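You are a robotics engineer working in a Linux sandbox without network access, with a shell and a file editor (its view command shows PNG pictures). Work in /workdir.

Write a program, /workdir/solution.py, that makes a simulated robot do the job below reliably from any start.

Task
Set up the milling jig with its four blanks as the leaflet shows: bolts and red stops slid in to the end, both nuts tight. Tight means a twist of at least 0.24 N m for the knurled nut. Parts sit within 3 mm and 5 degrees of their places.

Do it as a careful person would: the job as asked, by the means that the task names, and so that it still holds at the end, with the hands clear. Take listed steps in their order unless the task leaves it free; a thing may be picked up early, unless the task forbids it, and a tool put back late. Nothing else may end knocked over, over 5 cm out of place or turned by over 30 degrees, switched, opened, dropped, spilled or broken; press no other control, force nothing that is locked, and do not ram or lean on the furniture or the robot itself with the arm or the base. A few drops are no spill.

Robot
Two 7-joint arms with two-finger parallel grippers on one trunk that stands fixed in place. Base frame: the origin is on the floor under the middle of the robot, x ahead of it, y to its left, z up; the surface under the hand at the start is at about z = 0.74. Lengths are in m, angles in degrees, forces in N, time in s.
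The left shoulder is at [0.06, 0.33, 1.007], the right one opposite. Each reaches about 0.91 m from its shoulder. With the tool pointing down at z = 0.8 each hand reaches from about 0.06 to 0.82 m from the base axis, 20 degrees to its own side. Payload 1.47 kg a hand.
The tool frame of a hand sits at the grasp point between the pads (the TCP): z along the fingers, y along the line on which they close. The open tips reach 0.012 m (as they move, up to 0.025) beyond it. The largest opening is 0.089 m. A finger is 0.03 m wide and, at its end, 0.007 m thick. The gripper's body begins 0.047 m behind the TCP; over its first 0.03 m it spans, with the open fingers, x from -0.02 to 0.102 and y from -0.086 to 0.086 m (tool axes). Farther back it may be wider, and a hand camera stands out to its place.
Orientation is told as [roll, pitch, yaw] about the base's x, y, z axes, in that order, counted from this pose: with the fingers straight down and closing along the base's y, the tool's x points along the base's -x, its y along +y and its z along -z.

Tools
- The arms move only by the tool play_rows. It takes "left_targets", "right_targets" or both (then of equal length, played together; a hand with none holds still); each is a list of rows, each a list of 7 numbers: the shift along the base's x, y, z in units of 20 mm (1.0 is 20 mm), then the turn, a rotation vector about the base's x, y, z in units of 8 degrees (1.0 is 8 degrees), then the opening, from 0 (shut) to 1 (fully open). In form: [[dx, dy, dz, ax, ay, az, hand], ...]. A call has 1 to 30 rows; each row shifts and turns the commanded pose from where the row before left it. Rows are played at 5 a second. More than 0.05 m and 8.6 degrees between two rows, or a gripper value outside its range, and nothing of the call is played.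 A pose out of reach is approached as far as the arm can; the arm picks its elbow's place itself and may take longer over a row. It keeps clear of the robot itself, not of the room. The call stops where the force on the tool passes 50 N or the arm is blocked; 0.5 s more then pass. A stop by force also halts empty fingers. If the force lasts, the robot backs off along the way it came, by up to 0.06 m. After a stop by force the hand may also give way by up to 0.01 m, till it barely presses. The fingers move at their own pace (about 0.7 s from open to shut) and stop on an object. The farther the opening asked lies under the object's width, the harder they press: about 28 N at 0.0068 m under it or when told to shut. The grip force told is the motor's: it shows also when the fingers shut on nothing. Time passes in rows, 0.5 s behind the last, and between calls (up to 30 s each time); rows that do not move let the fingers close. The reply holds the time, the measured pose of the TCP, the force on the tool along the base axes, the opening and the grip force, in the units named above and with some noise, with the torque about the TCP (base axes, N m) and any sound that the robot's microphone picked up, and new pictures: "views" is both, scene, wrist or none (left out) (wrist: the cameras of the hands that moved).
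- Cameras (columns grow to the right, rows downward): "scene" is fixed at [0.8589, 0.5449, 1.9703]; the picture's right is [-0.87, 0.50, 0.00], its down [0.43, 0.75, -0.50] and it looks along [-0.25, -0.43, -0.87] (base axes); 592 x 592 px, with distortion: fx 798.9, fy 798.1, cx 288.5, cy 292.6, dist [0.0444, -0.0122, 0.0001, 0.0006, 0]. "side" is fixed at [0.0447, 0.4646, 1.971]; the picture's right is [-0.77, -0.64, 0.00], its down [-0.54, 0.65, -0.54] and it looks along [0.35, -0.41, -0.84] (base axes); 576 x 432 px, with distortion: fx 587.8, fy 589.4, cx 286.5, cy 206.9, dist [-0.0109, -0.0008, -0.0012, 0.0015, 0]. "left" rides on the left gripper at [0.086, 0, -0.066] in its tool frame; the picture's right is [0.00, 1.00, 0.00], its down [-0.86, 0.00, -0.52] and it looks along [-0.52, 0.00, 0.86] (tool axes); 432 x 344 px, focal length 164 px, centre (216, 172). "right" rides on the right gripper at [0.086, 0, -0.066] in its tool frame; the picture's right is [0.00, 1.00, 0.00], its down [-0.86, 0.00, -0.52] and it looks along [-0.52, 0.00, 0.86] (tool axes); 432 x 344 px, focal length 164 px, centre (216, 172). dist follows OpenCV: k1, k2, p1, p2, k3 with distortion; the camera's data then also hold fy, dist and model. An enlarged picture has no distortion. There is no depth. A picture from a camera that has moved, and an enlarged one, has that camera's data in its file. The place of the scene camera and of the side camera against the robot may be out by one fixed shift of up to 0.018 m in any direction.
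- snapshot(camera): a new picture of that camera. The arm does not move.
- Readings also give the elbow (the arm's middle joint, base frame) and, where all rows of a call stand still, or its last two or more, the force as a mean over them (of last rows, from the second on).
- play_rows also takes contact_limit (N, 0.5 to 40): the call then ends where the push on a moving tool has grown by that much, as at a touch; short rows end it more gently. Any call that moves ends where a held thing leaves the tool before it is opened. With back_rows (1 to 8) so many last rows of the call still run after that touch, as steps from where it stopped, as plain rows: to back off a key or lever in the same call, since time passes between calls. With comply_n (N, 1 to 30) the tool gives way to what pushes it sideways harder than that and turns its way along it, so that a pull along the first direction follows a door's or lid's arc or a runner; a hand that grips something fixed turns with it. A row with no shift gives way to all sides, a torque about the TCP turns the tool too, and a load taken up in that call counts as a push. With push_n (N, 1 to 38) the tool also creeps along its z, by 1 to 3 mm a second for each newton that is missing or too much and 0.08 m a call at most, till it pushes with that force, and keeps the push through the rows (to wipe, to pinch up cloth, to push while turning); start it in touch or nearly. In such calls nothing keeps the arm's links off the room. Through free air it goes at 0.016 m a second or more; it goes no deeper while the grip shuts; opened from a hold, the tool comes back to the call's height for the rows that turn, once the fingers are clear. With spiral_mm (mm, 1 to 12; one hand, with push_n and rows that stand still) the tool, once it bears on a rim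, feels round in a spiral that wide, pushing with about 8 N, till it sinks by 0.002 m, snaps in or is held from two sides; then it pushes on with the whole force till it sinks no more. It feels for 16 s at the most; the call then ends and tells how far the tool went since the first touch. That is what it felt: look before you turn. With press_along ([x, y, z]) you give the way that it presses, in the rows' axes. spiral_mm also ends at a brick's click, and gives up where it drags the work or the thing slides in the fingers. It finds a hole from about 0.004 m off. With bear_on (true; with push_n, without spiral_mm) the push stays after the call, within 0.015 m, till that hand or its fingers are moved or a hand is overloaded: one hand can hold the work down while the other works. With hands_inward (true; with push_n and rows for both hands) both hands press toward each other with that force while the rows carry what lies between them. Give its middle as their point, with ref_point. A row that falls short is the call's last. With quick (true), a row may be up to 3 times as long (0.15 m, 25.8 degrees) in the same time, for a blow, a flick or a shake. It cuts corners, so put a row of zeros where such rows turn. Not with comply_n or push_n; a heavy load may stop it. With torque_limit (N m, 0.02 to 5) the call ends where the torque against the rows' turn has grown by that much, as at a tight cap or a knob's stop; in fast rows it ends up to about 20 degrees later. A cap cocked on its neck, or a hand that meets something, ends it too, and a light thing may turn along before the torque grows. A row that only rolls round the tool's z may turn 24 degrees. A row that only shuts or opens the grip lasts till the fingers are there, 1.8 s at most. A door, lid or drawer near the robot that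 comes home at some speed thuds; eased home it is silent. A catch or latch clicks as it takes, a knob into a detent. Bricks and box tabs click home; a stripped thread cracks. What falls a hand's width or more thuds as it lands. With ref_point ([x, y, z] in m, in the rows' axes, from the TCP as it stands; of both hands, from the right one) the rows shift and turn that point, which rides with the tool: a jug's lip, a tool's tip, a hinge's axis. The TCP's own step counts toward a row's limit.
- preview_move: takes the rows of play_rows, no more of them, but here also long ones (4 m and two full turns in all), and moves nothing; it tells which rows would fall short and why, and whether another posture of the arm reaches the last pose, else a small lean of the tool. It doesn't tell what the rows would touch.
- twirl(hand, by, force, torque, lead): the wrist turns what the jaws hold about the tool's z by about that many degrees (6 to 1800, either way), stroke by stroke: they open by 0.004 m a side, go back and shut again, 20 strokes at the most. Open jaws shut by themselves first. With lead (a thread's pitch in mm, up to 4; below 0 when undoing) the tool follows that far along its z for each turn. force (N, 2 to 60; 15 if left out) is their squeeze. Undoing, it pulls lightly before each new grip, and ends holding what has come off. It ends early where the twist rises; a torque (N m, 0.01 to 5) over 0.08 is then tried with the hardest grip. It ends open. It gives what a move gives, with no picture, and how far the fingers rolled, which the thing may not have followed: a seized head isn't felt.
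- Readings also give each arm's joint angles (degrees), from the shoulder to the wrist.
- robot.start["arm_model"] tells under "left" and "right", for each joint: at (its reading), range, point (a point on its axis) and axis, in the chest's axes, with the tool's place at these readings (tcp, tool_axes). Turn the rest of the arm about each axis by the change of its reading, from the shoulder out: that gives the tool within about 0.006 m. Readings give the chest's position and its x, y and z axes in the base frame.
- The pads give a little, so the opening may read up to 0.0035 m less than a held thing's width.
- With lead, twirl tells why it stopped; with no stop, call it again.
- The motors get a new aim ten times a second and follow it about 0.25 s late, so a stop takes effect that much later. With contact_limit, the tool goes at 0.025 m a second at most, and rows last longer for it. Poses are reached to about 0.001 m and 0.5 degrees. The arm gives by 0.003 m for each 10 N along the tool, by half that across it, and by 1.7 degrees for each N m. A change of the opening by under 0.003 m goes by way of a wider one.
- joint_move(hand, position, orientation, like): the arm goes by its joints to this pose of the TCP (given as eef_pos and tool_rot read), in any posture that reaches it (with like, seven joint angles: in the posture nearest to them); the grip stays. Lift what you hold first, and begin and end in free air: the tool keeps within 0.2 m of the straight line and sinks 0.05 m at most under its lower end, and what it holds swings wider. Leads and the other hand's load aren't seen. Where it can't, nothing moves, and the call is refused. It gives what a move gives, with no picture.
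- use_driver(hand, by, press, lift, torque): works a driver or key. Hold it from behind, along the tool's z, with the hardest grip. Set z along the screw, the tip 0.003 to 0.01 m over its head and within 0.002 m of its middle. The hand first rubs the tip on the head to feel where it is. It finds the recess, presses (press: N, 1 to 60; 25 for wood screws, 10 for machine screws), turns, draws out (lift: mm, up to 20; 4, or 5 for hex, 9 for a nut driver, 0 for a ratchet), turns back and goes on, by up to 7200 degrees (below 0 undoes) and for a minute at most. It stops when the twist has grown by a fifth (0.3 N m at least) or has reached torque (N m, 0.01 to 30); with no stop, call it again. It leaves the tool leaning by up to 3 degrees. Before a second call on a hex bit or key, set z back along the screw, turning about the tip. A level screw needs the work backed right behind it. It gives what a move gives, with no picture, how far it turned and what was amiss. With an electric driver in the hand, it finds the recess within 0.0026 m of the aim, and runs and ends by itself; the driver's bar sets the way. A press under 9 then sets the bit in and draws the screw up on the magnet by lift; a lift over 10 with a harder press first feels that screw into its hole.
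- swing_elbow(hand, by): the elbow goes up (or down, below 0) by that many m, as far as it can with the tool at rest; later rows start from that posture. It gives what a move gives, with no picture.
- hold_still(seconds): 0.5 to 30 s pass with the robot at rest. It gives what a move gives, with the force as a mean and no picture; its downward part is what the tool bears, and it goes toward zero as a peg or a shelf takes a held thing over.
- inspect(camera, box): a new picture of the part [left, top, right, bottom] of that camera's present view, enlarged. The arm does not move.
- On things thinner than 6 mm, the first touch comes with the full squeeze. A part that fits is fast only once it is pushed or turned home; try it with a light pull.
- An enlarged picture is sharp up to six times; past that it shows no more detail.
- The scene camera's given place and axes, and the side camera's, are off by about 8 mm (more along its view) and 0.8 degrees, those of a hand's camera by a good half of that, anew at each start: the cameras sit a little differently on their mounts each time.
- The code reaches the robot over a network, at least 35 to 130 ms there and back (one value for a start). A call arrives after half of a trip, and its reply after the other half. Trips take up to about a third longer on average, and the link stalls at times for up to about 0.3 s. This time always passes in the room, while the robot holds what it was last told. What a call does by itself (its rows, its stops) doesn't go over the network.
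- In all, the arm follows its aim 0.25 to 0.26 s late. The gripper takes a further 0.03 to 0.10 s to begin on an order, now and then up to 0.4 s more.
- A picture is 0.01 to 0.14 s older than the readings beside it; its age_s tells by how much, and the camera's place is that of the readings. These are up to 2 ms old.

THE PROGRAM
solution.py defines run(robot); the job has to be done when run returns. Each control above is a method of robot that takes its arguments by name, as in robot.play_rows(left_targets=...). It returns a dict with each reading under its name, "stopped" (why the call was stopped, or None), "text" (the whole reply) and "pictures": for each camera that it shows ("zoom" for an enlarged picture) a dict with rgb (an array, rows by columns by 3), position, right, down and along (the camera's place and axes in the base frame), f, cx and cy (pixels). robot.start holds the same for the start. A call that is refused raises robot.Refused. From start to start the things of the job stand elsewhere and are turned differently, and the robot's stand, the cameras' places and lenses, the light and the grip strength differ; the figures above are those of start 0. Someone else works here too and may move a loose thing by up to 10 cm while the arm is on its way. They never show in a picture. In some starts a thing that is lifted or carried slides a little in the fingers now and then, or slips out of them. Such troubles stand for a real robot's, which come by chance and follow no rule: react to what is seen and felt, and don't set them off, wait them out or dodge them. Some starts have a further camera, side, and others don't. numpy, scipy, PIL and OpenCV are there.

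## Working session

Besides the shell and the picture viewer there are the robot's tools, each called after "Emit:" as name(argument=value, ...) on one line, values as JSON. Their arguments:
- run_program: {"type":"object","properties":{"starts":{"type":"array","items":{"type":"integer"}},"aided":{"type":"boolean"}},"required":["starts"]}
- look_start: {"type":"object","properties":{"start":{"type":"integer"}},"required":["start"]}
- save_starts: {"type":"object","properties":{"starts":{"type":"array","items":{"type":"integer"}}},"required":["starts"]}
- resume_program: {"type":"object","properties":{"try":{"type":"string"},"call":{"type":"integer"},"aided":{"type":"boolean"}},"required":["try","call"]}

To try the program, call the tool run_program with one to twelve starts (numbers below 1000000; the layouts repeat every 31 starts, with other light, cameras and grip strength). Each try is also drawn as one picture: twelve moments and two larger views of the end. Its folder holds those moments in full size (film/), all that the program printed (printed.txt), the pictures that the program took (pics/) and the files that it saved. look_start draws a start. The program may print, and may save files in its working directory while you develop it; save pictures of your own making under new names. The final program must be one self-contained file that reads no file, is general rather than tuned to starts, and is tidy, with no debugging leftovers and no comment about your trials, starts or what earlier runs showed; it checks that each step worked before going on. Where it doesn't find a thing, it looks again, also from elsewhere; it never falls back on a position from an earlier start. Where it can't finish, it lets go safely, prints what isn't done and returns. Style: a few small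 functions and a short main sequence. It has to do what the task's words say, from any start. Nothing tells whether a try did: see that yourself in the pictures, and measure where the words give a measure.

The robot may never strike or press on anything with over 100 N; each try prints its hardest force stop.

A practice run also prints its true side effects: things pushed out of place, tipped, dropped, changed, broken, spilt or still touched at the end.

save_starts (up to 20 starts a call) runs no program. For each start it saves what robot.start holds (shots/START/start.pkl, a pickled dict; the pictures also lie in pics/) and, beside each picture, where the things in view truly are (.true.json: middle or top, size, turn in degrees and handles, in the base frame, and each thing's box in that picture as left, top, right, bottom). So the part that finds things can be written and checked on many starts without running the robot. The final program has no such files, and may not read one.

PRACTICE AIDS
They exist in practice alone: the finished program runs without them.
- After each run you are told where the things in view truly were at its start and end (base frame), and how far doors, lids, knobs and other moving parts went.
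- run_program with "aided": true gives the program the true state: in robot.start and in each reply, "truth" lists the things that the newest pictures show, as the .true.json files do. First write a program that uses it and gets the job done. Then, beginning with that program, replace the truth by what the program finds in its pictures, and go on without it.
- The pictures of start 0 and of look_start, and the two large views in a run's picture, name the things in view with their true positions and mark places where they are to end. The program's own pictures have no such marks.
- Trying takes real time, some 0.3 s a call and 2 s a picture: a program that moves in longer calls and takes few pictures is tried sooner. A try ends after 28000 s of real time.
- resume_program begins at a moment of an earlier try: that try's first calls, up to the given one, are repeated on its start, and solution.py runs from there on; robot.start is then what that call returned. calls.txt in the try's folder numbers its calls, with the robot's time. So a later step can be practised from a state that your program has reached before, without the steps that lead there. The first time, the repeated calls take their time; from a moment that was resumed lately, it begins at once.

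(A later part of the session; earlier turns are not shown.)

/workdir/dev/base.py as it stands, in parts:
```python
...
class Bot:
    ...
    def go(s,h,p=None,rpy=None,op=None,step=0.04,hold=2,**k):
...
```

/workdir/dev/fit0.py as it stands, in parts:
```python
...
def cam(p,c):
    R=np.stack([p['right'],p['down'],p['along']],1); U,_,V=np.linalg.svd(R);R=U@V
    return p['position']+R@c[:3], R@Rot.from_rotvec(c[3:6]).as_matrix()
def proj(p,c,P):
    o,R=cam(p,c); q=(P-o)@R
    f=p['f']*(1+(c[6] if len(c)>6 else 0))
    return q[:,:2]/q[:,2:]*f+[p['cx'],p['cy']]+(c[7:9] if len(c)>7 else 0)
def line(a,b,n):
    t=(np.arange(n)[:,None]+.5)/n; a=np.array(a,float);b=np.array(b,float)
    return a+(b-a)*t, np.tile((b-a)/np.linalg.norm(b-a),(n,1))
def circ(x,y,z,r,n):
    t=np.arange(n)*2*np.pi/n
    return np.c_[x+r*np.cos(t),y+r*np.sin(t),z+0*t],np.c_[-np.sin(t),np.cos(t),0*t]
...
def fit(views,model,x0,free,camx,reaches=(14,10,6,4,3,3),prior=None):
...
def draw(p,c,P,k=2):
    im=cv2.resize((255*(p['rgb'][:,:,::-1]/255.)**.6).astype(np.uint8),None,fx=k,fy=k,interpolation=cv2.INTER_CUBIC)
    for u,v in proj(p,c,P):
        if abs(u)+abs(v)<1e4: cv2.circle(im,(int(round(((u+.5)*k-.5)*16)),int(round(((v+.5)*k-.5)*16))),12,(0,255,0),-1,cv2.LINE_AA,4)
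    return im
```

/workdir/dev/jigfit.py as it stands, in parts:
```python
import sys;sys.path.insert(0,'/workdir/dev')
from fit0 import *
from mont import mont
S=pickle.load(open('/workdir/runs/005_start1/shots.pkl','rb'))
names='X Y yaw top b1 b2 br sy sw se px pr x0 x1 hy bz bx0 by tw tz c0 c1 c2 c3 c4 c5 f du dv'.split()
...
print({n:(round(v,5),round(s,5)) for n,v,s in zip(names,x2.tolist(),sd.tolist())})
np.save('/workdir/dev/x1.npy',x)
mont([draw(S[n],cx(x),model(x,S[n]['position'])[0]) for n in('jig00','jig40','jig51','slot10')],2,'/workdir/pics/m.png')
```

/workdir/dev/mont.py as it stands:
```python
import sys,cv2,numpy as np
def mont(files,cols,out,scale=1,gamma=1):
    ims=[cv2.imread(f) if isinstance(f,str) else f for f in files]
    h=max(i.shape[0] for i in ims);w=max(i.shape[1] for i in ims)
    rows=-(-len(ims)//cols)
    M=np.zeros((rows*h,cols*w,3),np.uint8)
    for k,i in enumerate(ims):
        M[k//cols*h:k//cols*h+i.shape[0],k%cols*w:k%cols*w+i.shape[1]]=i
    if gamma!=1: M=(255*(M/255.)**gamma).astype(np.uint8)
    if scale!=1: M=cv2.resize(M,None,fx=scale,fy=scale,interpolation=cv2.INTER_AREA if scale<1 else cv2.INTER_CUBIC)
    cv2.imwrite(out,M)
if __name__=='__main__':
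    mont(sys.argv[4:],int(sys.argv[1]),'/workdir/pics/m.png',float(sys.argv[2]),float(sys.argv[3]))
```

View /workdir/pics/m.png

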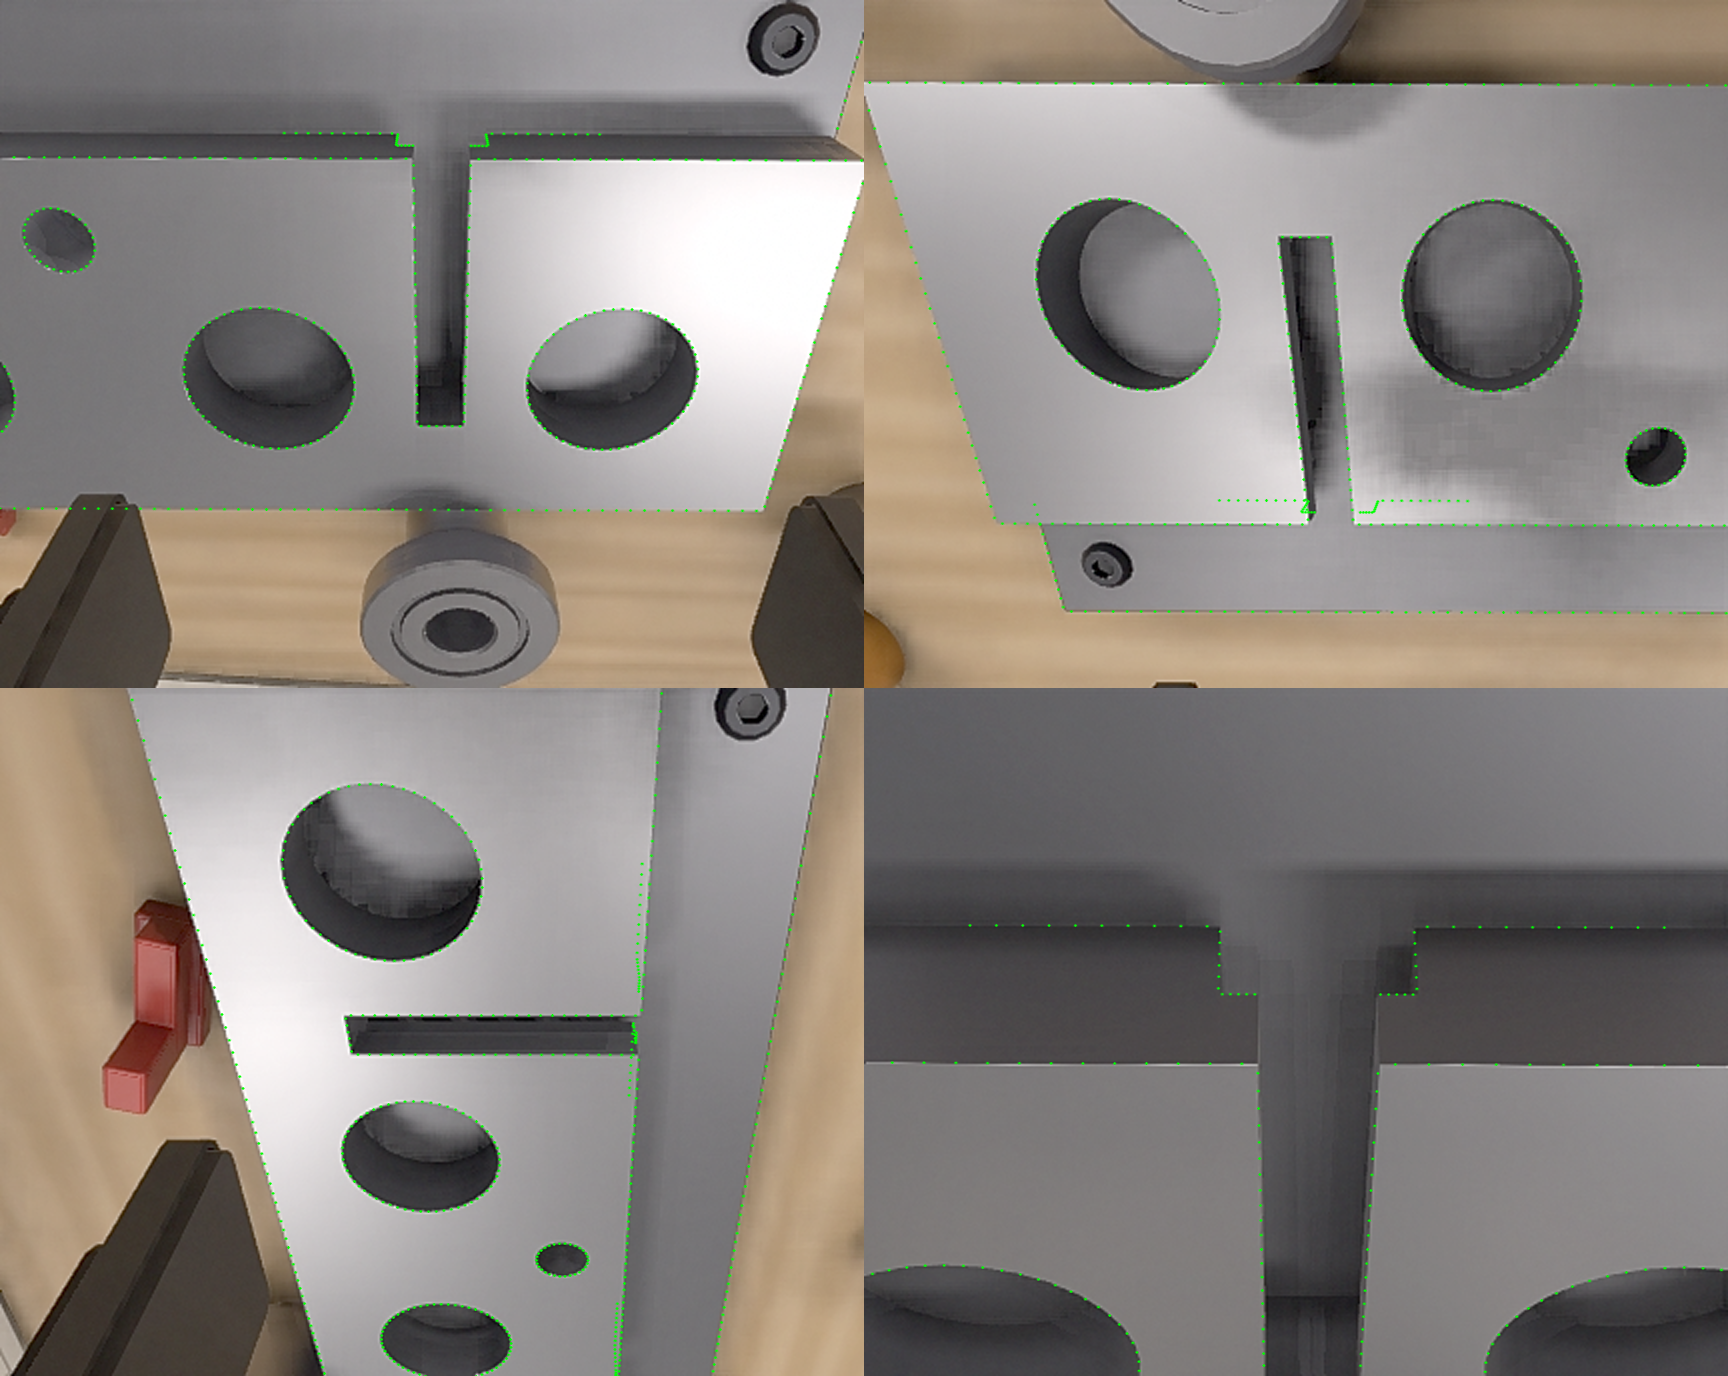

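```bash
cd /workdir
cat > dev/partfit.py <<'EOF'
import sys;sys.path.insert(0,'/workdir/dev')
from fit0 import *
from mont import mont
S=pickle.load(open('/workdir/runs/005_start1/shots.pkl','rb'))
C=np.load('/workdir/dev/x1.npy')[20:]
def hidden(solids,P,eye,m=2e-4):
    D=eye-P; out=np.zeros(len(P),bool)
    for s in solids:
        if len(s)==3:
            r,z0,z1=s; a=(D[:,:2]**2).sum(1)+1e-12;b=(P[:,:2]*D[:,:2]).sum(1);c=(P[:,:2]**2).sum(1)-(r-m)**2
            q=np.sqrt(np.maximum(b*b-a*c,0)); lo,hi=(-b-q)/a,(-b+q)/a
            t=(np.array([z0+m,z1-m])[:,None]-P[:,2])/D[:,2]; lo=np.maximum(lo,t.min(0));hi=np.minimum(hi,t.max(0))
        else:
            A=np.array(s[::2])+m;B=np.array(s[1::2])-m;t=np.stack([(A-P)/D,(B-P)/D]);lo=t.min(0).max(1);hi=t.max(0).min(1)
        out|=hi>np.maximum(lo,0)+1e-9
    return out
def edges(solids,rings,eye):
    E=[circ(0,0,z,r,48) for r,z in rings]
    for s in solids:
        if len(s)==3:
            r,z0,z1=s;E+=[circ(0,0,z0,r,48),circ(0,0,z1,r,48)]
            for k in(1,-1):
                a=np.arctan2(eye[1],eye[0])+k*np.arccos(min(1,r/np.hypot(*eye[:2])));x,y=r*np.cos(a),r*np.sin(a);E.append(line([x,y,z0],[x,y,z1],12))
        else:
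            x0,x1,y0,y1,z0,z1=s
            E+=[line([x0,y,z],[x1,y,z],10) for y in(y0,y1) for z in(z0,z1)]+[line([x,y0,z],[x,y1,z],10) for x in(x0,x1) for z in(z0,z1)]+[line([x,y,z0],[x,y,z1],8) for x in(x0,x1) for y in(y0,y1)]
    P=np.vstack([e[0] for e in E]);T=np.vstack([e[1] for e in E])
    return P,T,~hidden(solids,P,eye)
M={
'liner':((.412,.091,0),[22,34,1,18,1],lambda r,h,c,ri,ci:([(r,0,h-c)],[(r-c,h),(ri+ci,h),(ri,h-ci)])),
'blank':((.662,.146,0),[29,62,1,50,17.7,10,1],lambda r,h,c,z,rs,ri,ci:([(r,z,h-c),(rs,0,z)],[(r-c,h),(ri+ci,h)])),
'pin':((.465,-.184,0),[7.8,50,1],lambda r,h,c:([(r,0,h-c)],[(r-c,h)])),
'washer':((.545,-.306,0),[12.5,8,.5,5.3,.5],lambda r,h,c,ri,ci:([(r,0,h-c)],[(r-c,h),(ri+ci,h)])),
'nut':((.549,-.449,0),[18,20,.7,8,10,5],lambda r,h,c,z,rs,ri:([(r,z,h-c),(rs,0,z)],[(r-c,h),(ri,h)])),
'clamp':((.421,-.099,0),[36,13,14,5.5],lambda a,b,h,ri:([(-a,a,-b,b,0,h)],[(ri,h)])),
'bolt':((.621,-.182,np.radians(-99+90)),[14,10,8,6,20,5,100],lambda a,b,h,rn,hn,r,H:([(-a,a,-b,b,0,h),(rn,h,hn),(r,hn,H)],[])),
'stop':((.663,-.034,np.radians(164-90)),[22.5,10,8,6,20,15,40,22.5],lambda a,b,h,w,hn,t,H,a2:([(-a,a,-b,b,0,h),(-a,a2,-w,w,h,hn),(-a,-a+t,-w,w,hn,H)],[])),
}
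if __name__=='__main__':
  ims=[]
  for n in sys.argv[1:]:
    pose,d,f=M[n]; x0=np.r_[pose,0.7405,np.array(d)/1000]
    def model(x,eye):
        R=Rot.from_euler('z',x[2]).as_matrix();o=np.array([x[0],x[1],x[3]])
        P,T,v=edges(*f(*x[4:]),(eye-o)@R);return P@R.T+o,T@R.T,v
    V=[S[n+str(k)] for k in range(3)]
    def sc(x):
        s=0
        for p in V:
            P,T,v=model(x,p['position']);uv=proj(p,C,P[v])
            if 'g' not in p:
                I=p['rgb'].astype(np.float32);p['g']=gaussian_filter(np.minimum(np.sqrt((cv2.Sobel(I,-1,1,0)**2+cv2.Sobel(I,-1,0,1)**2).sum(2)),60),2)
            s+=map_coordinates(p['g'],uv.T[::-1],order=1).sum()
        return s
    for rng,st in((.014 if n in('pin','nut') else .002,.002),(.002,.0007)):
        g=np.arange(-rng,rng+1e-6,st)
        x0=max((x0+np.r_[a,b,w,np.zeros(len(x0)-3)] for a in g for b in g for w in ((0,np.pi) if n=='stop' else (0,))),key=sc)
    pr=lambda y:np.r_[(y-x0)[4:]/.001,y[2]-x0[2]]
    x,_=fit(V,model,x0,[0,1,2],lambda x:C,(8,5),pr)
    x,sd=fit(V,model,x,[0,1,2]+list(range(4,len(x))),lambda x:C,(10,6,4,3,3),pr)
    print(n,x[:2],np.degrees(x[2]),(x[4:]*1000).round(2))
    for p in V:
        P,T,v=model(x,p['position']);ims.append(draw(p,C,P[v]))
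  mont(ims,3,'/workdir/pics/m.png',.7)
EOF
time python3 dev/partfit.py pin nut bolt stop; cp pics/m.png pics/m1.png;  python3 dev/partfit.py liner blank washer clamp
```

```text
n 392 med 0.8785045667114919
n 325 med 0.4020491820806169
pin [ 0.4632 -0.1885] 6.242354995513487 [ 7.95 49.5  -0.03]
n 505 med 1.721824033470196
n 463 med 0.5618848574632738
nut [ 0.5513 -0.4505] 5.482975092074177 [18.28 19.9   0.14  9.79  9.02  5.41]
n 648 med 1.4257819396221882
n 605 med 0.6020235638302278
bolt [ 0.622  -0.1826] -9.325185881998562 [13.37  9.49  9.71  5.51 21.59  4.98 99.96]
n 327 med 1.415514589079934
n 340 med 0.41069463313305266
stop [ 0.6641 -0.0342] 254.3385340829446 [22.01  9.58  8.09  5.33 20.19 15.82 40.14 22.02]
n 593 med 1.2390678923461205
n 584 med 0.4813822289101966
liner [0.4129 0.09  ] -0.35496133318809847 [21.91 34.61  1.11 17.37  1.21]
n 346 med 0.6108922409322337
n 340 med 0.35379311533094554
blank [0.6629 0.1451] -2.886763038109171 [28.85 62.55  0.96 50.51 16.93  9.94  0.94]
n 500 med 1.0214492621826312
n 435 med 0.7148287240747643
washer [ 0.5463 -0.3067] 4.56629613689381 [12.2   8.15 -0.09  5.29  0.49]
n 368 med 0.892512360226087
n 366 med 0.40306557167020984
clamp [ 0.4216 -0.1001] 0.3426263699531983 [35.74 12.79 14.51  5.83]
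real	0m28.888s
user	0m27.498s
sys	0m0.519s
```

View /workdir/pics/m1.png

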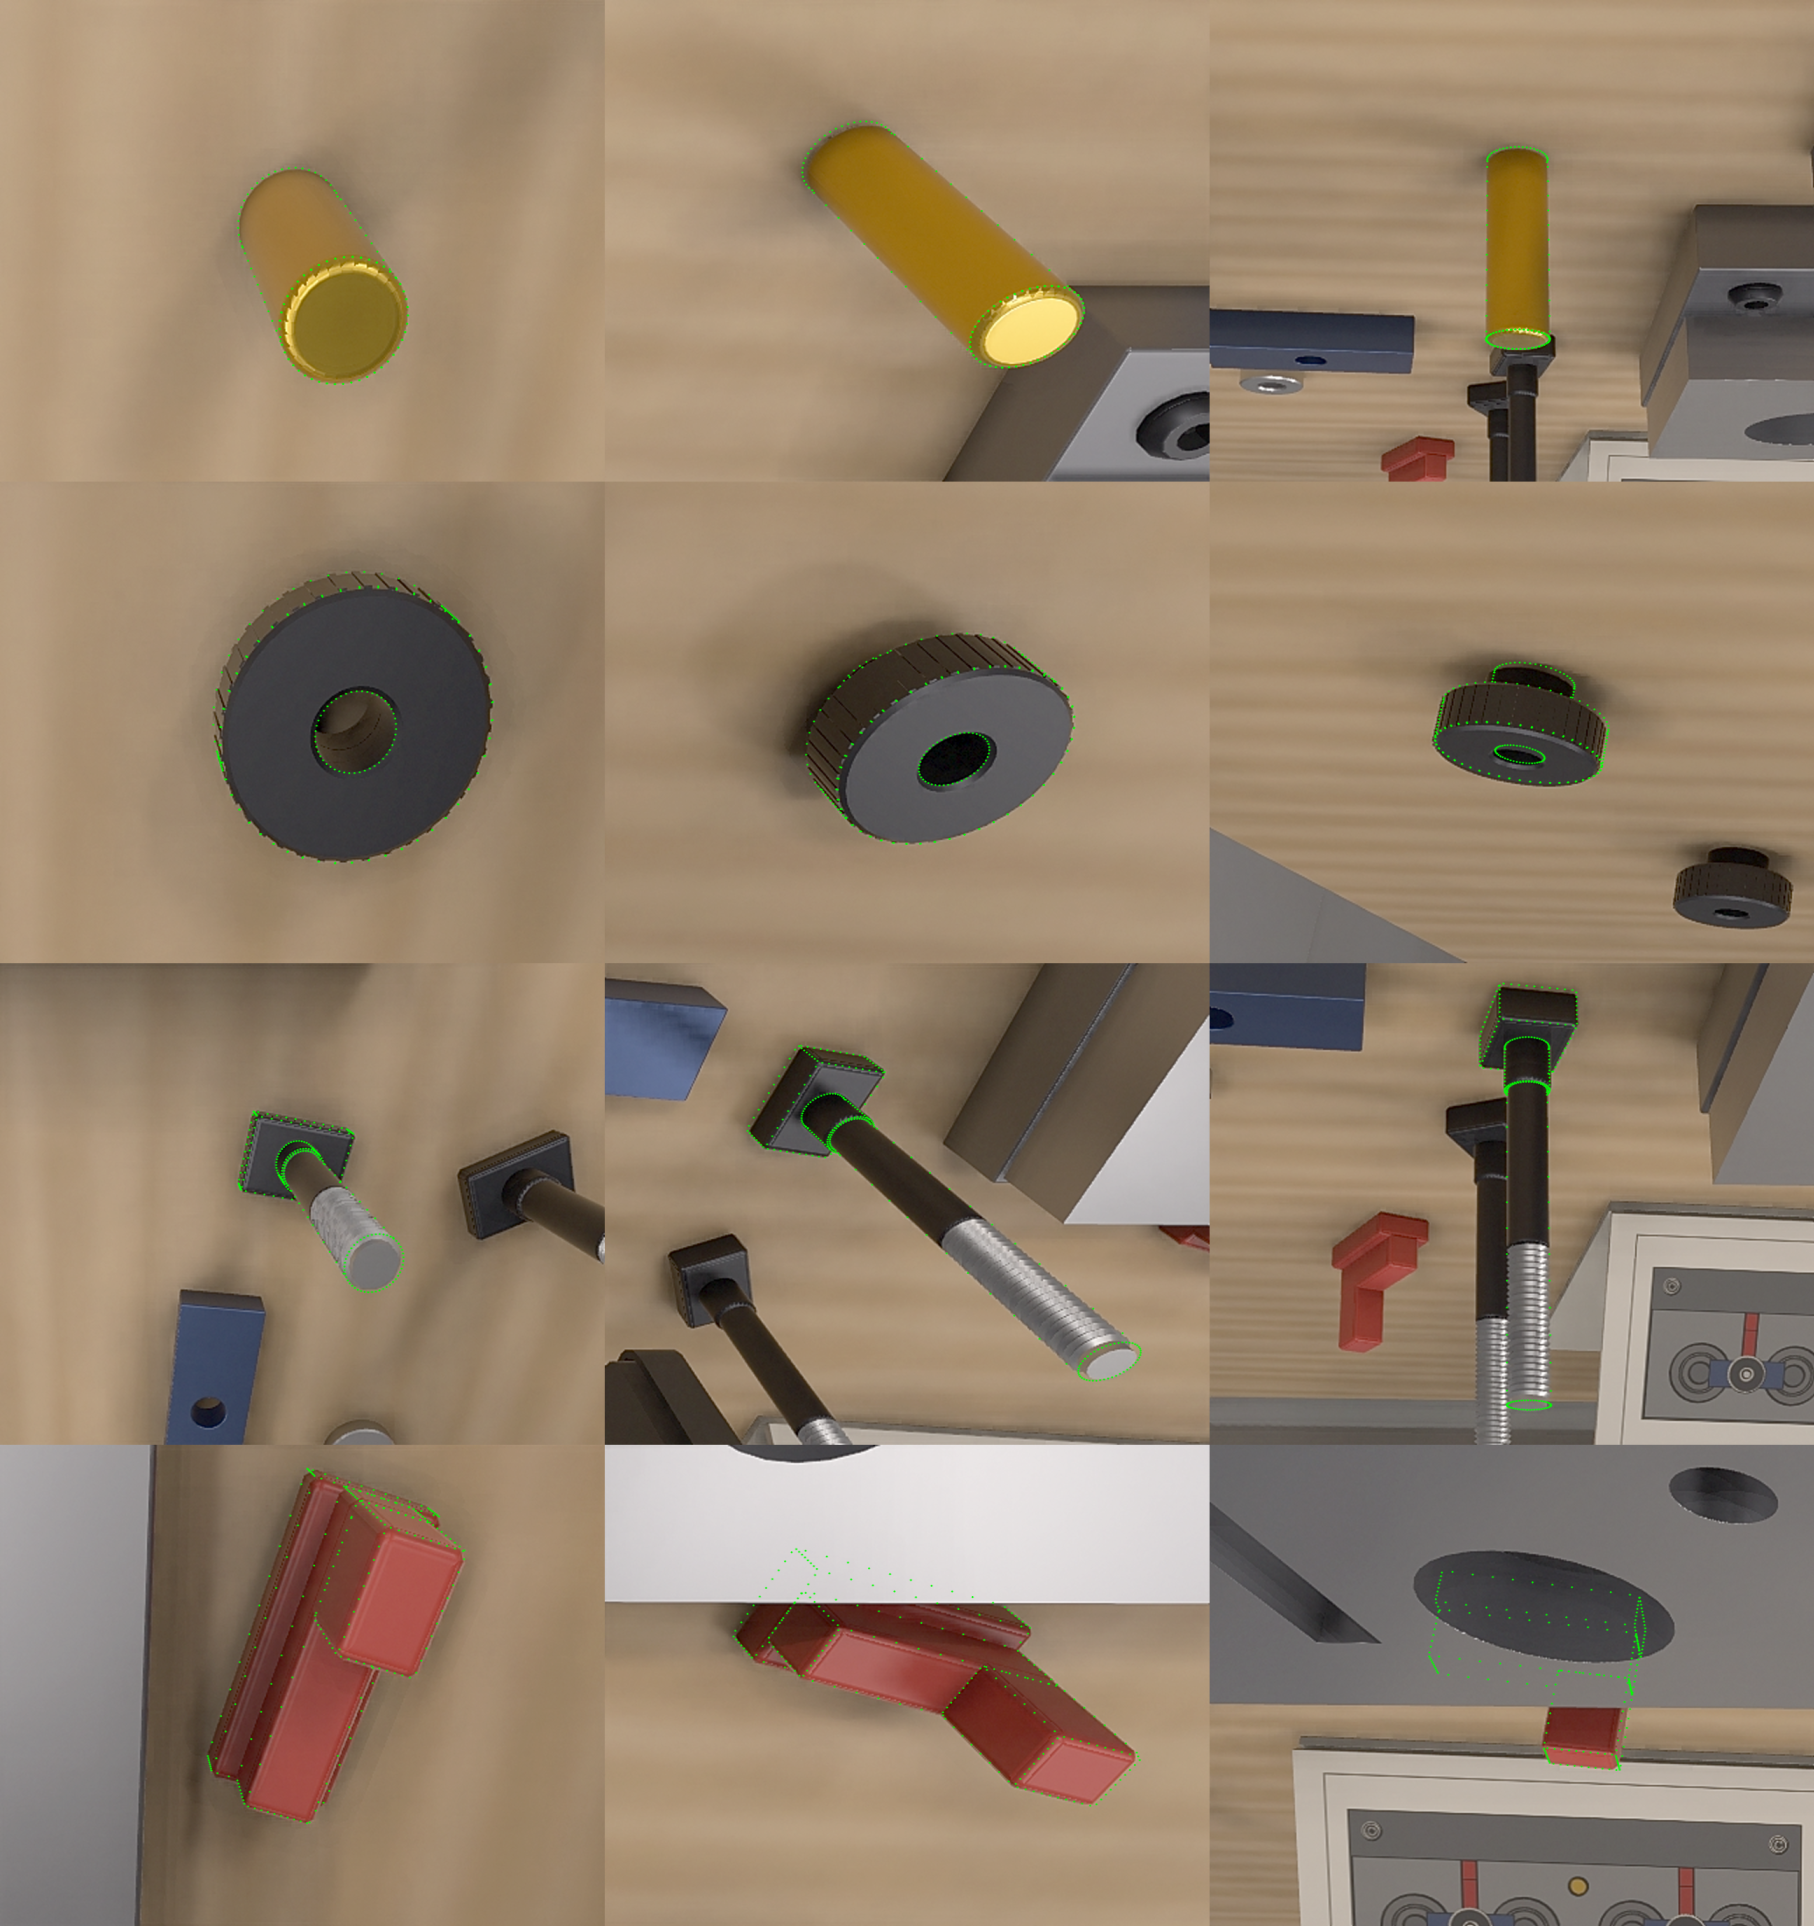

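```bash
cd /workdir
cat > dev/t1.py <<'EOF'
import sys;sys.path.insert(0,'/workdir/dev')
from fit0 import *
from mont import mont
S=pickle.load(open('/workdir/runs/004_start1/shots.pkl','rb'))
C=np.load('/workdir/dev/x1.npy')[20:]
ims=[]
for n in('f100','f75','f50','f25','f0'):
    p=S[n];r=p['read'];R=Rot.from_euler('xyz',r['right_tool_rot'],degrees=True).as_matrix()@np.diag([-1.,1,-1])
    y,z=np.meshgrid(np.arange(-.09,.09,.00032),np.arange(-.06,.035,.00032))
    P=np.c_[0*y.ravel()+.015,y.ravel(),z.ravel()]@R.T+r['right_eef_pos']
    uv=proj(p,C,P).astype(np.float32).reshape(*y.shape,2)
    im=cv2.remap((255*(p['rgb'][:,:,::-1]/255.)**.5).astype(np.uint8),uv[...,0],uv[...,1],cv2.INTER_LINEAR)
    for k in range(-9,10): im[::3,int((k*.01+.09)/.00032)%im.shape[1]]=(0,255,0) if k else (0,0,255)
    for k in range(-6,4): im[int((k*.01+.06)/.00032),::3]=(0,255,0) if k else (0,0,255)
    ims.append(im)
mont(ims,3,'/workdir/pics/m1.png')
ims=[]
for i in range(12):
    p=pickle.load(open(f'/workdir/shots/{i}/start.pkl','rb'))['pictures']['scene']
    y,x=np.meshgrid(np.arange(.8,-.8,-.003),np.arange(1.15,.15,-.003))
    uv=proj(p,np.zeros(6),np.c_[x.ravel(),y.ravel(),0*x.ravel()+.74]).astype(np.float32).reshape(*y.shape,2)
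    im=cv2.remap(p['rgb'][:,:,::-1].copy(),uv[...,0],uv[...,1],cv2.INTER_LINEAR)
    for k in range(-7,8): im[::4,int((.8-k*.1)/.003)]=(0,255,0) if k else (0,0,255)
    for k in range(2,12): im[int((1.15-k*.1)/.003),::4]=(0,255,0) if k!=5 else (0,0,255)
    ims.append(im)
mont(ims,3,'/workdir/pics/m.png')
EOF
python3 dev/t1.py
```

```text
(no output)
```

View /workdir/pics/m1.png

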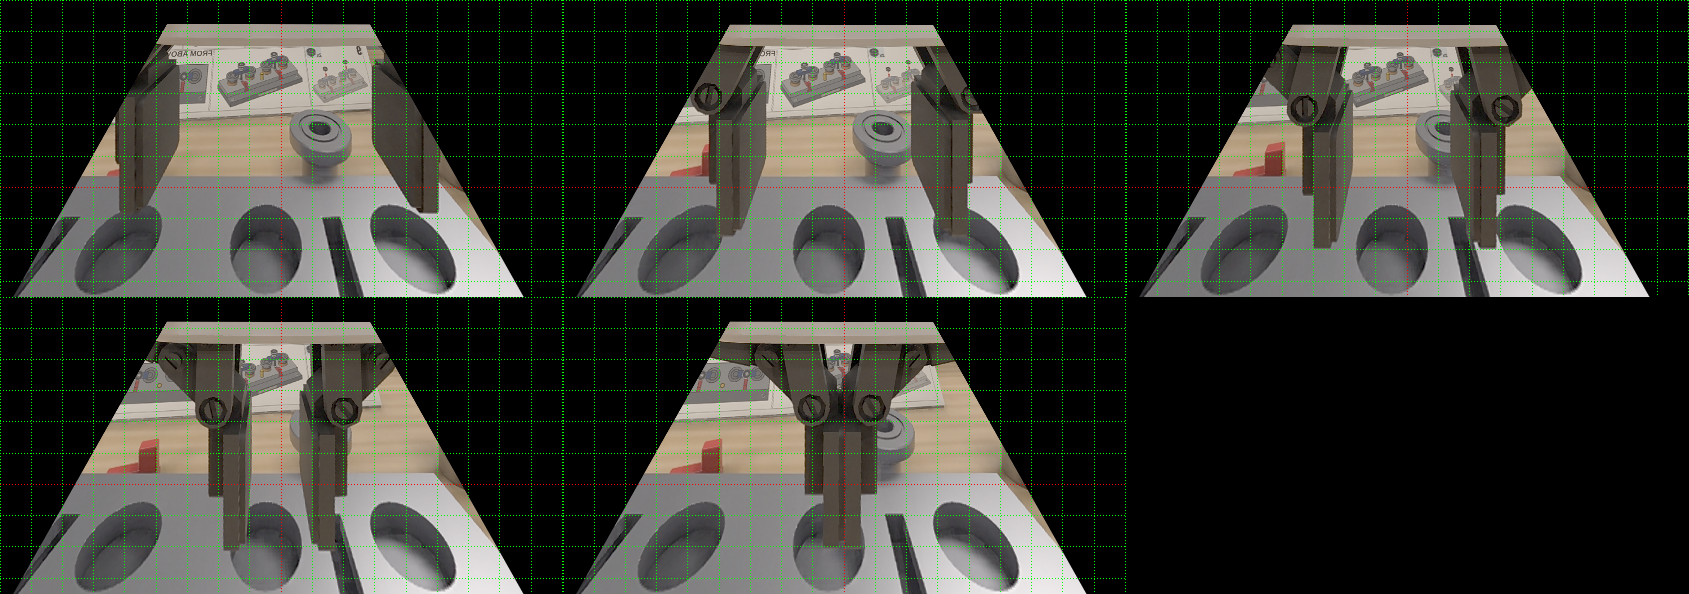

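View /workdir/pics/m.png

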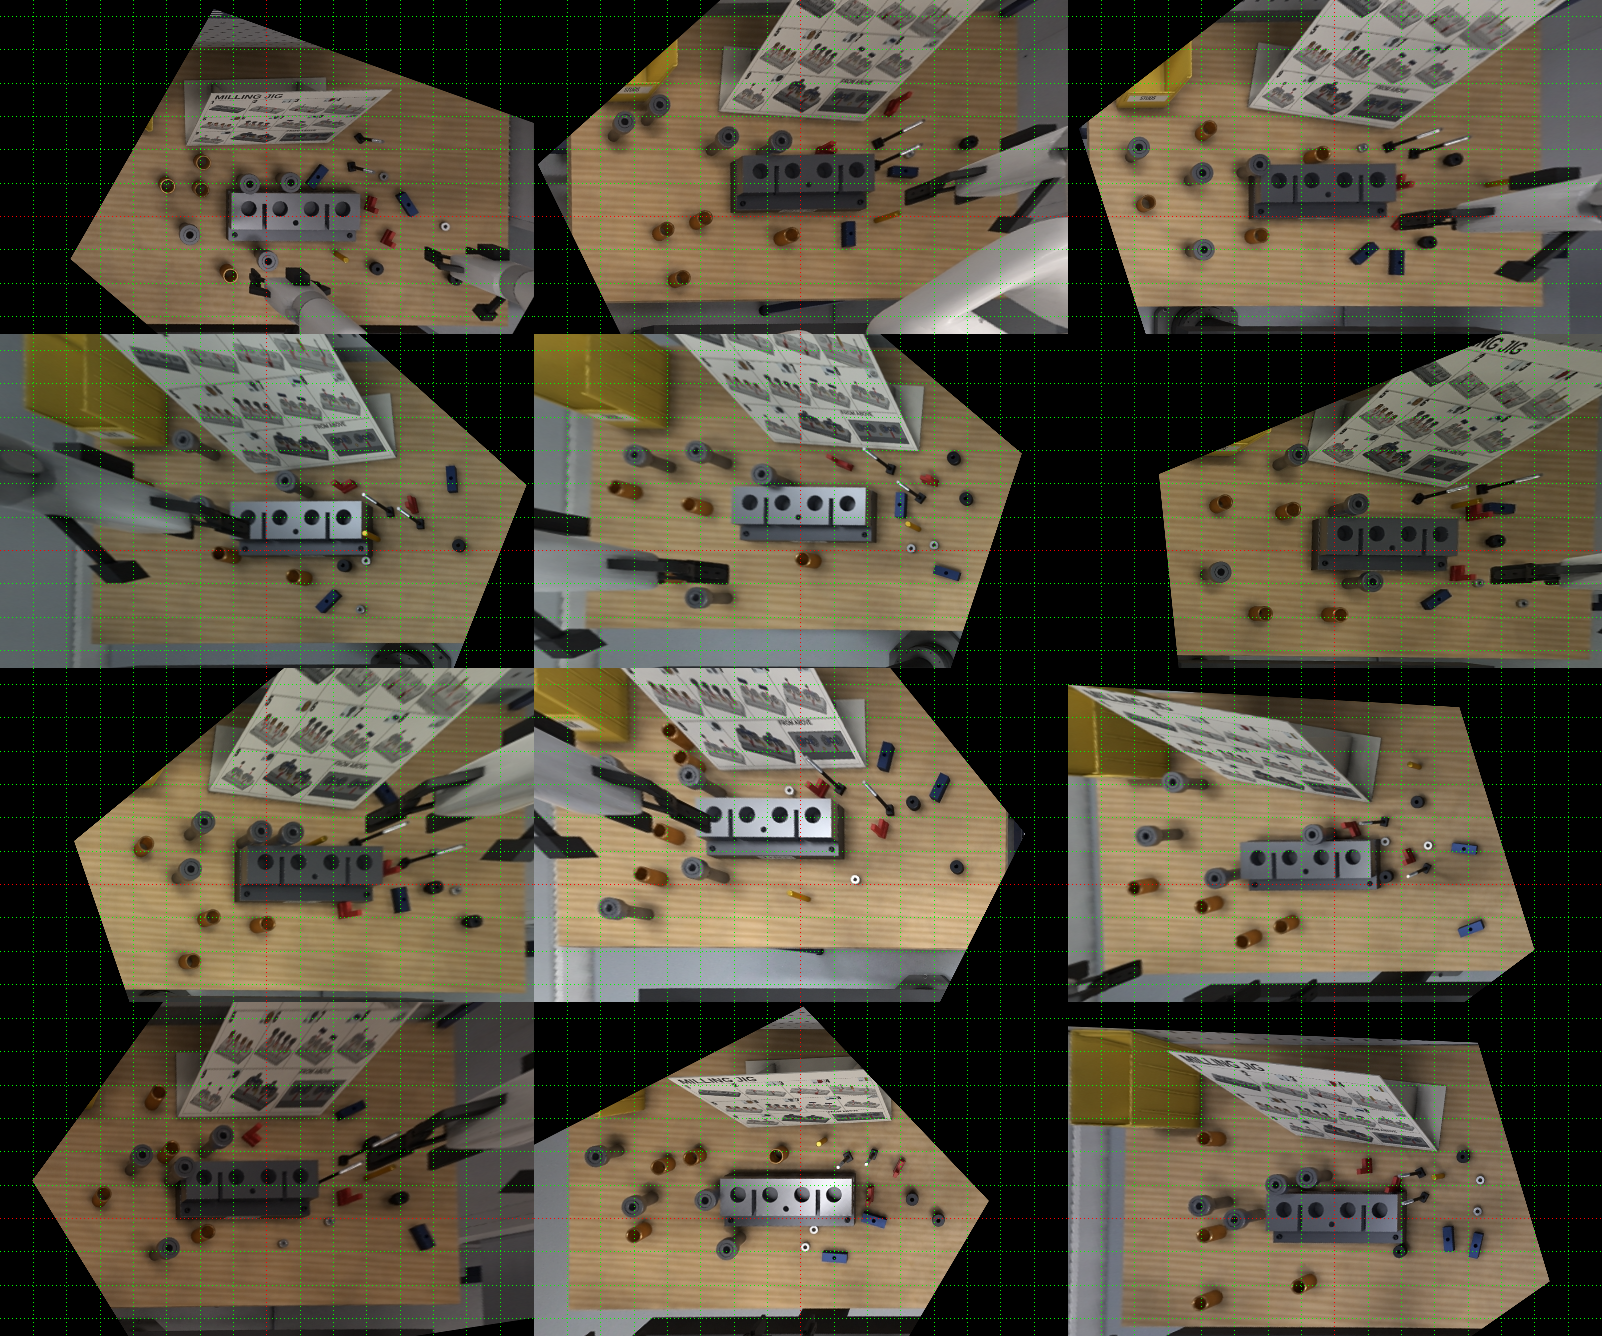

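```bash
cd /workdir
cat dev/base.py - > solution.py <<'EOF'
def run(robot):
    b=Bot(robot); t=time.time(); h='right'
    def sh(tag):
        r=b.last; print(tag,r['clock'],r[h+'_eef_pos'],r[h+'_tool_rot'],r[h+'_joint angles'],r[h+'_elbow'][2],r['stopped'],round(time.time()-t))
    def sync(yaw=None):
        b.p[h]=np.array(b.last[h+'_eef_pos'])
    b.go('left',[0.35,0.55,1.05])
    b.last=robot.joint_move(hand=h,position=[.45,-.3,1.0],orientation=[0,0,-90],like=[5,-10,0,120,0,50,-90]); sh('jm'); print(b.last['text'][-400:])
    b.p[h]=np.array([.45,-.3,1.0]); b.a[h]=np.array([0,0,-90.])
    for p,y in [((.6,0,.92),0),((.4,-.45,.9),-200),((.62,0,.92),-90),((.33,-.2,.9),-40),((.62,0,.92),-270),((.7,-.4,.9),-300),((.62,0.05,.92),0),((.5,-.5,.9),-100),((.4,0,.9),-100),((.5,-.33,.9),-10),((.5,-.33,.9),15),((.5,-.33,.9),-90)]:
        b.go(h,p,[0,0,y]); sh(str((p,y))); sync()
    b.last=robot.swing_elbow(hand=h,by=0.1); sh('swing'); print(b.last['text'][-300:])
    b.go(h,(.35,-.3,.85),[0,0,-90],hold=0); sh('fast')
    for i in range(3): b.go(h,hold=0); sh('settle')
    for d in (.0002,.0002,.0005,-.0002,-.0005,.001):
        b.go(h,b.p[h]+[d,d,d],hold=0); sh('step %g'%d)
    for o in (0,.1,.2,.3,.4,.5,.6,.7,.8,.9,1):
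        b.go(h,(.35,-.3,.772),op=o,hold=1)
        b.go(h,(.35,-.3,.745),contact_limit=3,hold=0); r=b.last
        print(o,r['clock'],r['right_opening'],r['right_eef_pos'],r['right_ft_force'],r['stopped'])
        b.go(h,hold=3); r=b.last
        print('   ',r['right_eef_pos'],r['right_ft_force'],r['stopped']); sync()
    b.go(h,(.4,-.3,.9));b.go(h,(.7,-.33,.88))
    b.go(h,(.8,-.33,.88),step=.01); sh('far'); print(b.last['text'][-400:]); sync()
    b.go(h,(.6,-.33,.88)); sh('back')
    r=robot.preview_move(right_targets=[[10,0,0,0,0,0,1]]); print(r['text'], r.keys())
    b.last=robot.joint_move(hand=h,position=[.6,-.33,.88],orientation=[0,0,-90],like=[0,20,0,90,0,70,-90]); sh('jm')
EOF
```

```text
(no output)
```

Emit:
run_program(starts=[7])

```text
start 7: the program ran to its end; ended at 120 s after 66 calls; force stops 0; side effects: none; picture: runs/006_start7/film.png
truly, at the start (base frame, m): bronze liner middle [0.48, 0.397, 0.757], turned -76.0 degrees; flanged blank middle [0.75, 0.435, 0.771], turned 107.0 degrees; bronze liner middle [0.599, 0.345, 0.757], turned -3.0 degrees; flanged blank middle [0.485, 0.214, 0.771], turned 52.0 degrees; bronze liner middle [0.871, 0.312, 0.757], turned -82.0 degrees; flanged blank middle [0.726, 0.219, 0.771], turned -4.0 degrees; bronze liner middle [0.8, 0.283, 0.757], turned 172.0 degrees; flanged blank middle [0.377, 0.434, 0.771], turned 96.0 degrees; slot bolt middle [0.739, -0.129, 0.79], turned -121.0 degrees; slot stop middle [0.736, -0.078, 0.76], turned -119.0 degrees; bridge clamp middle [0.741, -0.415, 0.747], turned -26.0 degrees; thick washer middle [0.732, 0.014, 0.744], turned 130.0 degrees; slot bolt middle [0.679, -0.272, 0.79], turned -84.0 degrees; slot stop middle [0.624, -0.252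, 0.76], turned -105.0 degrees; bridge clamp middle [0.828, -0.262, 0.747], turned 166.0 degrees; thick washer middle [0.479, -0.173, 0.744], turned 25.0 degrees
truly, at the end (base frame, m): bronze liner middle [0.48, 0.397, 0.757], turned -76.0 degrees; flanged blank middle [0.75, 0.435, 0.771], turned 107.0 degrees; bronze liner middle [0.599, 0.345, 0.757], turned -3.0 degrees; flanged blank middle [0.485, 0.214, 0.771], turned 52.0 degrees; bronze liner middle [0.871, 0.312, 0.757], turned -82.0 degrees; flanged blank middle [0.726, 0.219, 0.771], turned -4.0 degrees; bronze liner middle [0.8, 0.283, 0.757], turned 172.0 degrees; flanged blank middle [0.377, 0.434, 0.771], turned 96.0 degrees; slot bolt middle [0.739, -0.129, 0.79], turned -121.0 degrees; slot stop middle [0.736, -0.078, 0.76], turned -119.0 degrees; bridge clamp middle [0.741, -0.415, 0.747], turned -26.0 degrees; thick washer middle [0.732, 0.014, 0.744], turned 130.0 degrees; slot bolt middle [0.679, -0.272, 0.79], turned -84.0 degrees; slot stop middle [0.624, -0.252, 0.76], turned -105.0 degrees; bridge clamp middle [0.828, -0.262, 0.747], turned 166.0 degrees; thick washer middle [0.479, -0.173, 0.744], turned 25.0 degrees
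line, as far along as the tool got
    [0.3498, -0.3001, 0.7636] [0.9, 0.4, 0.0] None
0.6 92.3 0.0532 [0.3497, -0.2998, 0.7624] [-1.4, -0.8, 0.8] stopped in row 1 (right hand): the force on the tool changed by as much as was asked; the commanded pose now lies on the row's line, as far along as the tool got
    [0.3497, -0.2996, 0.7624] [0.4, 0.4, 1.0] None
0.7 96.1 0.0621 [0.3496, -0.2996, 0.7605] [-0.2, -0.5, 0.8] stopped in row 1 (right hand): the force on the tool changed by as much as was asked; the commanded pose now lies on the row's line, as far along as the tool got
    [0.3509, -0.2999, 0.7609] [0.2, 0.0, -0.4] None
0.8 100.0 0.071 [0.3493, -0.2992, 0.7584] [0.4, -0.1, 0.4] stopped in row 1 (right hand): the force on the tool changed by as much as was asked; the commanded pose now lies on the row's line, as far along as the tool got
    [0.3491, -0.2998, 0.7585] [0.0, -0.5, -0.3] None
0.9 104.0 0.08 [0.3503, -0.2995, 0.7558] [0.1, 0.2, 0.3] stopped in row 1 (right hand): the force on the tool changed by as much as was asked; the commanded pose now lies on the row's line, as far along as the tool got
    [0.3503, -0.2996, 0.7559] [0.2, 0.3, -0.8] None
1 108.2 0.0889 [0.3498, -0.2993, 0.7523] [-0.8, -0.2, 2.5] stopped in row 1 (right hand): the force on the tool changed by as much as was asked; the commanded pose now lies on the row's line, as far along as the tool got
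    [0.3493, -0.3002, 0.7525] [0.7, 0.6, 0.4] None
far 116.4 [0.7731, -0.3309, 0.8794] [0.0, 0.0, -90.2] [-7.9, 71.1, 39.6, 23.9, -37.1, 90.1, -82.7] 1.0634 None 80
_joint angles: [-7.9, 71.1, 39.6, 23.9, -37.1, 90.1, -82.7]
right_elbow: [0.3519, -0.3358, 1.0634]
right hand out of reach, approached as far as the arm can: row 9 (row 9: the arm is stretched; short by 0.009 m and 0.0 degrees)
right joints allow a turn about the tool's z of: [260.0, -90.0]
chest position: [0.0001, 0.0, 1.0069]
chest axes: [[1.0, 0.0001, 0.0], [-0.0001, 1.0, 0.0], [0.0, 0.0, 1.0]]
back 118.6 [0.6006, -0.3296, 0.8802] [0.0, 0.0, -90.2] [-50.0, 31.5, 58.2, 106.4, -31.0, 59.6, -68.9] 1.2417 None 82
right hand would fall short: row 1 (row 1: the arm is stretched; short by 0.027 m and 0.0 degrees; no clear posture reaches the last pose from here; it does with the tool turned by [21.0, -21.0, 0.0] degrees about the base axes) dict_keys(['stopped', 'text', 'right hand would fall short', 'pictures'])
jm 120.4 [0.6001, -0.3301, 0.8797] [-0.1, 0.0, -89.9] [-13.7, 19.1, 15.1, 107.9, -6.0, 53.8, -86.0] 1.2682 None 83
```

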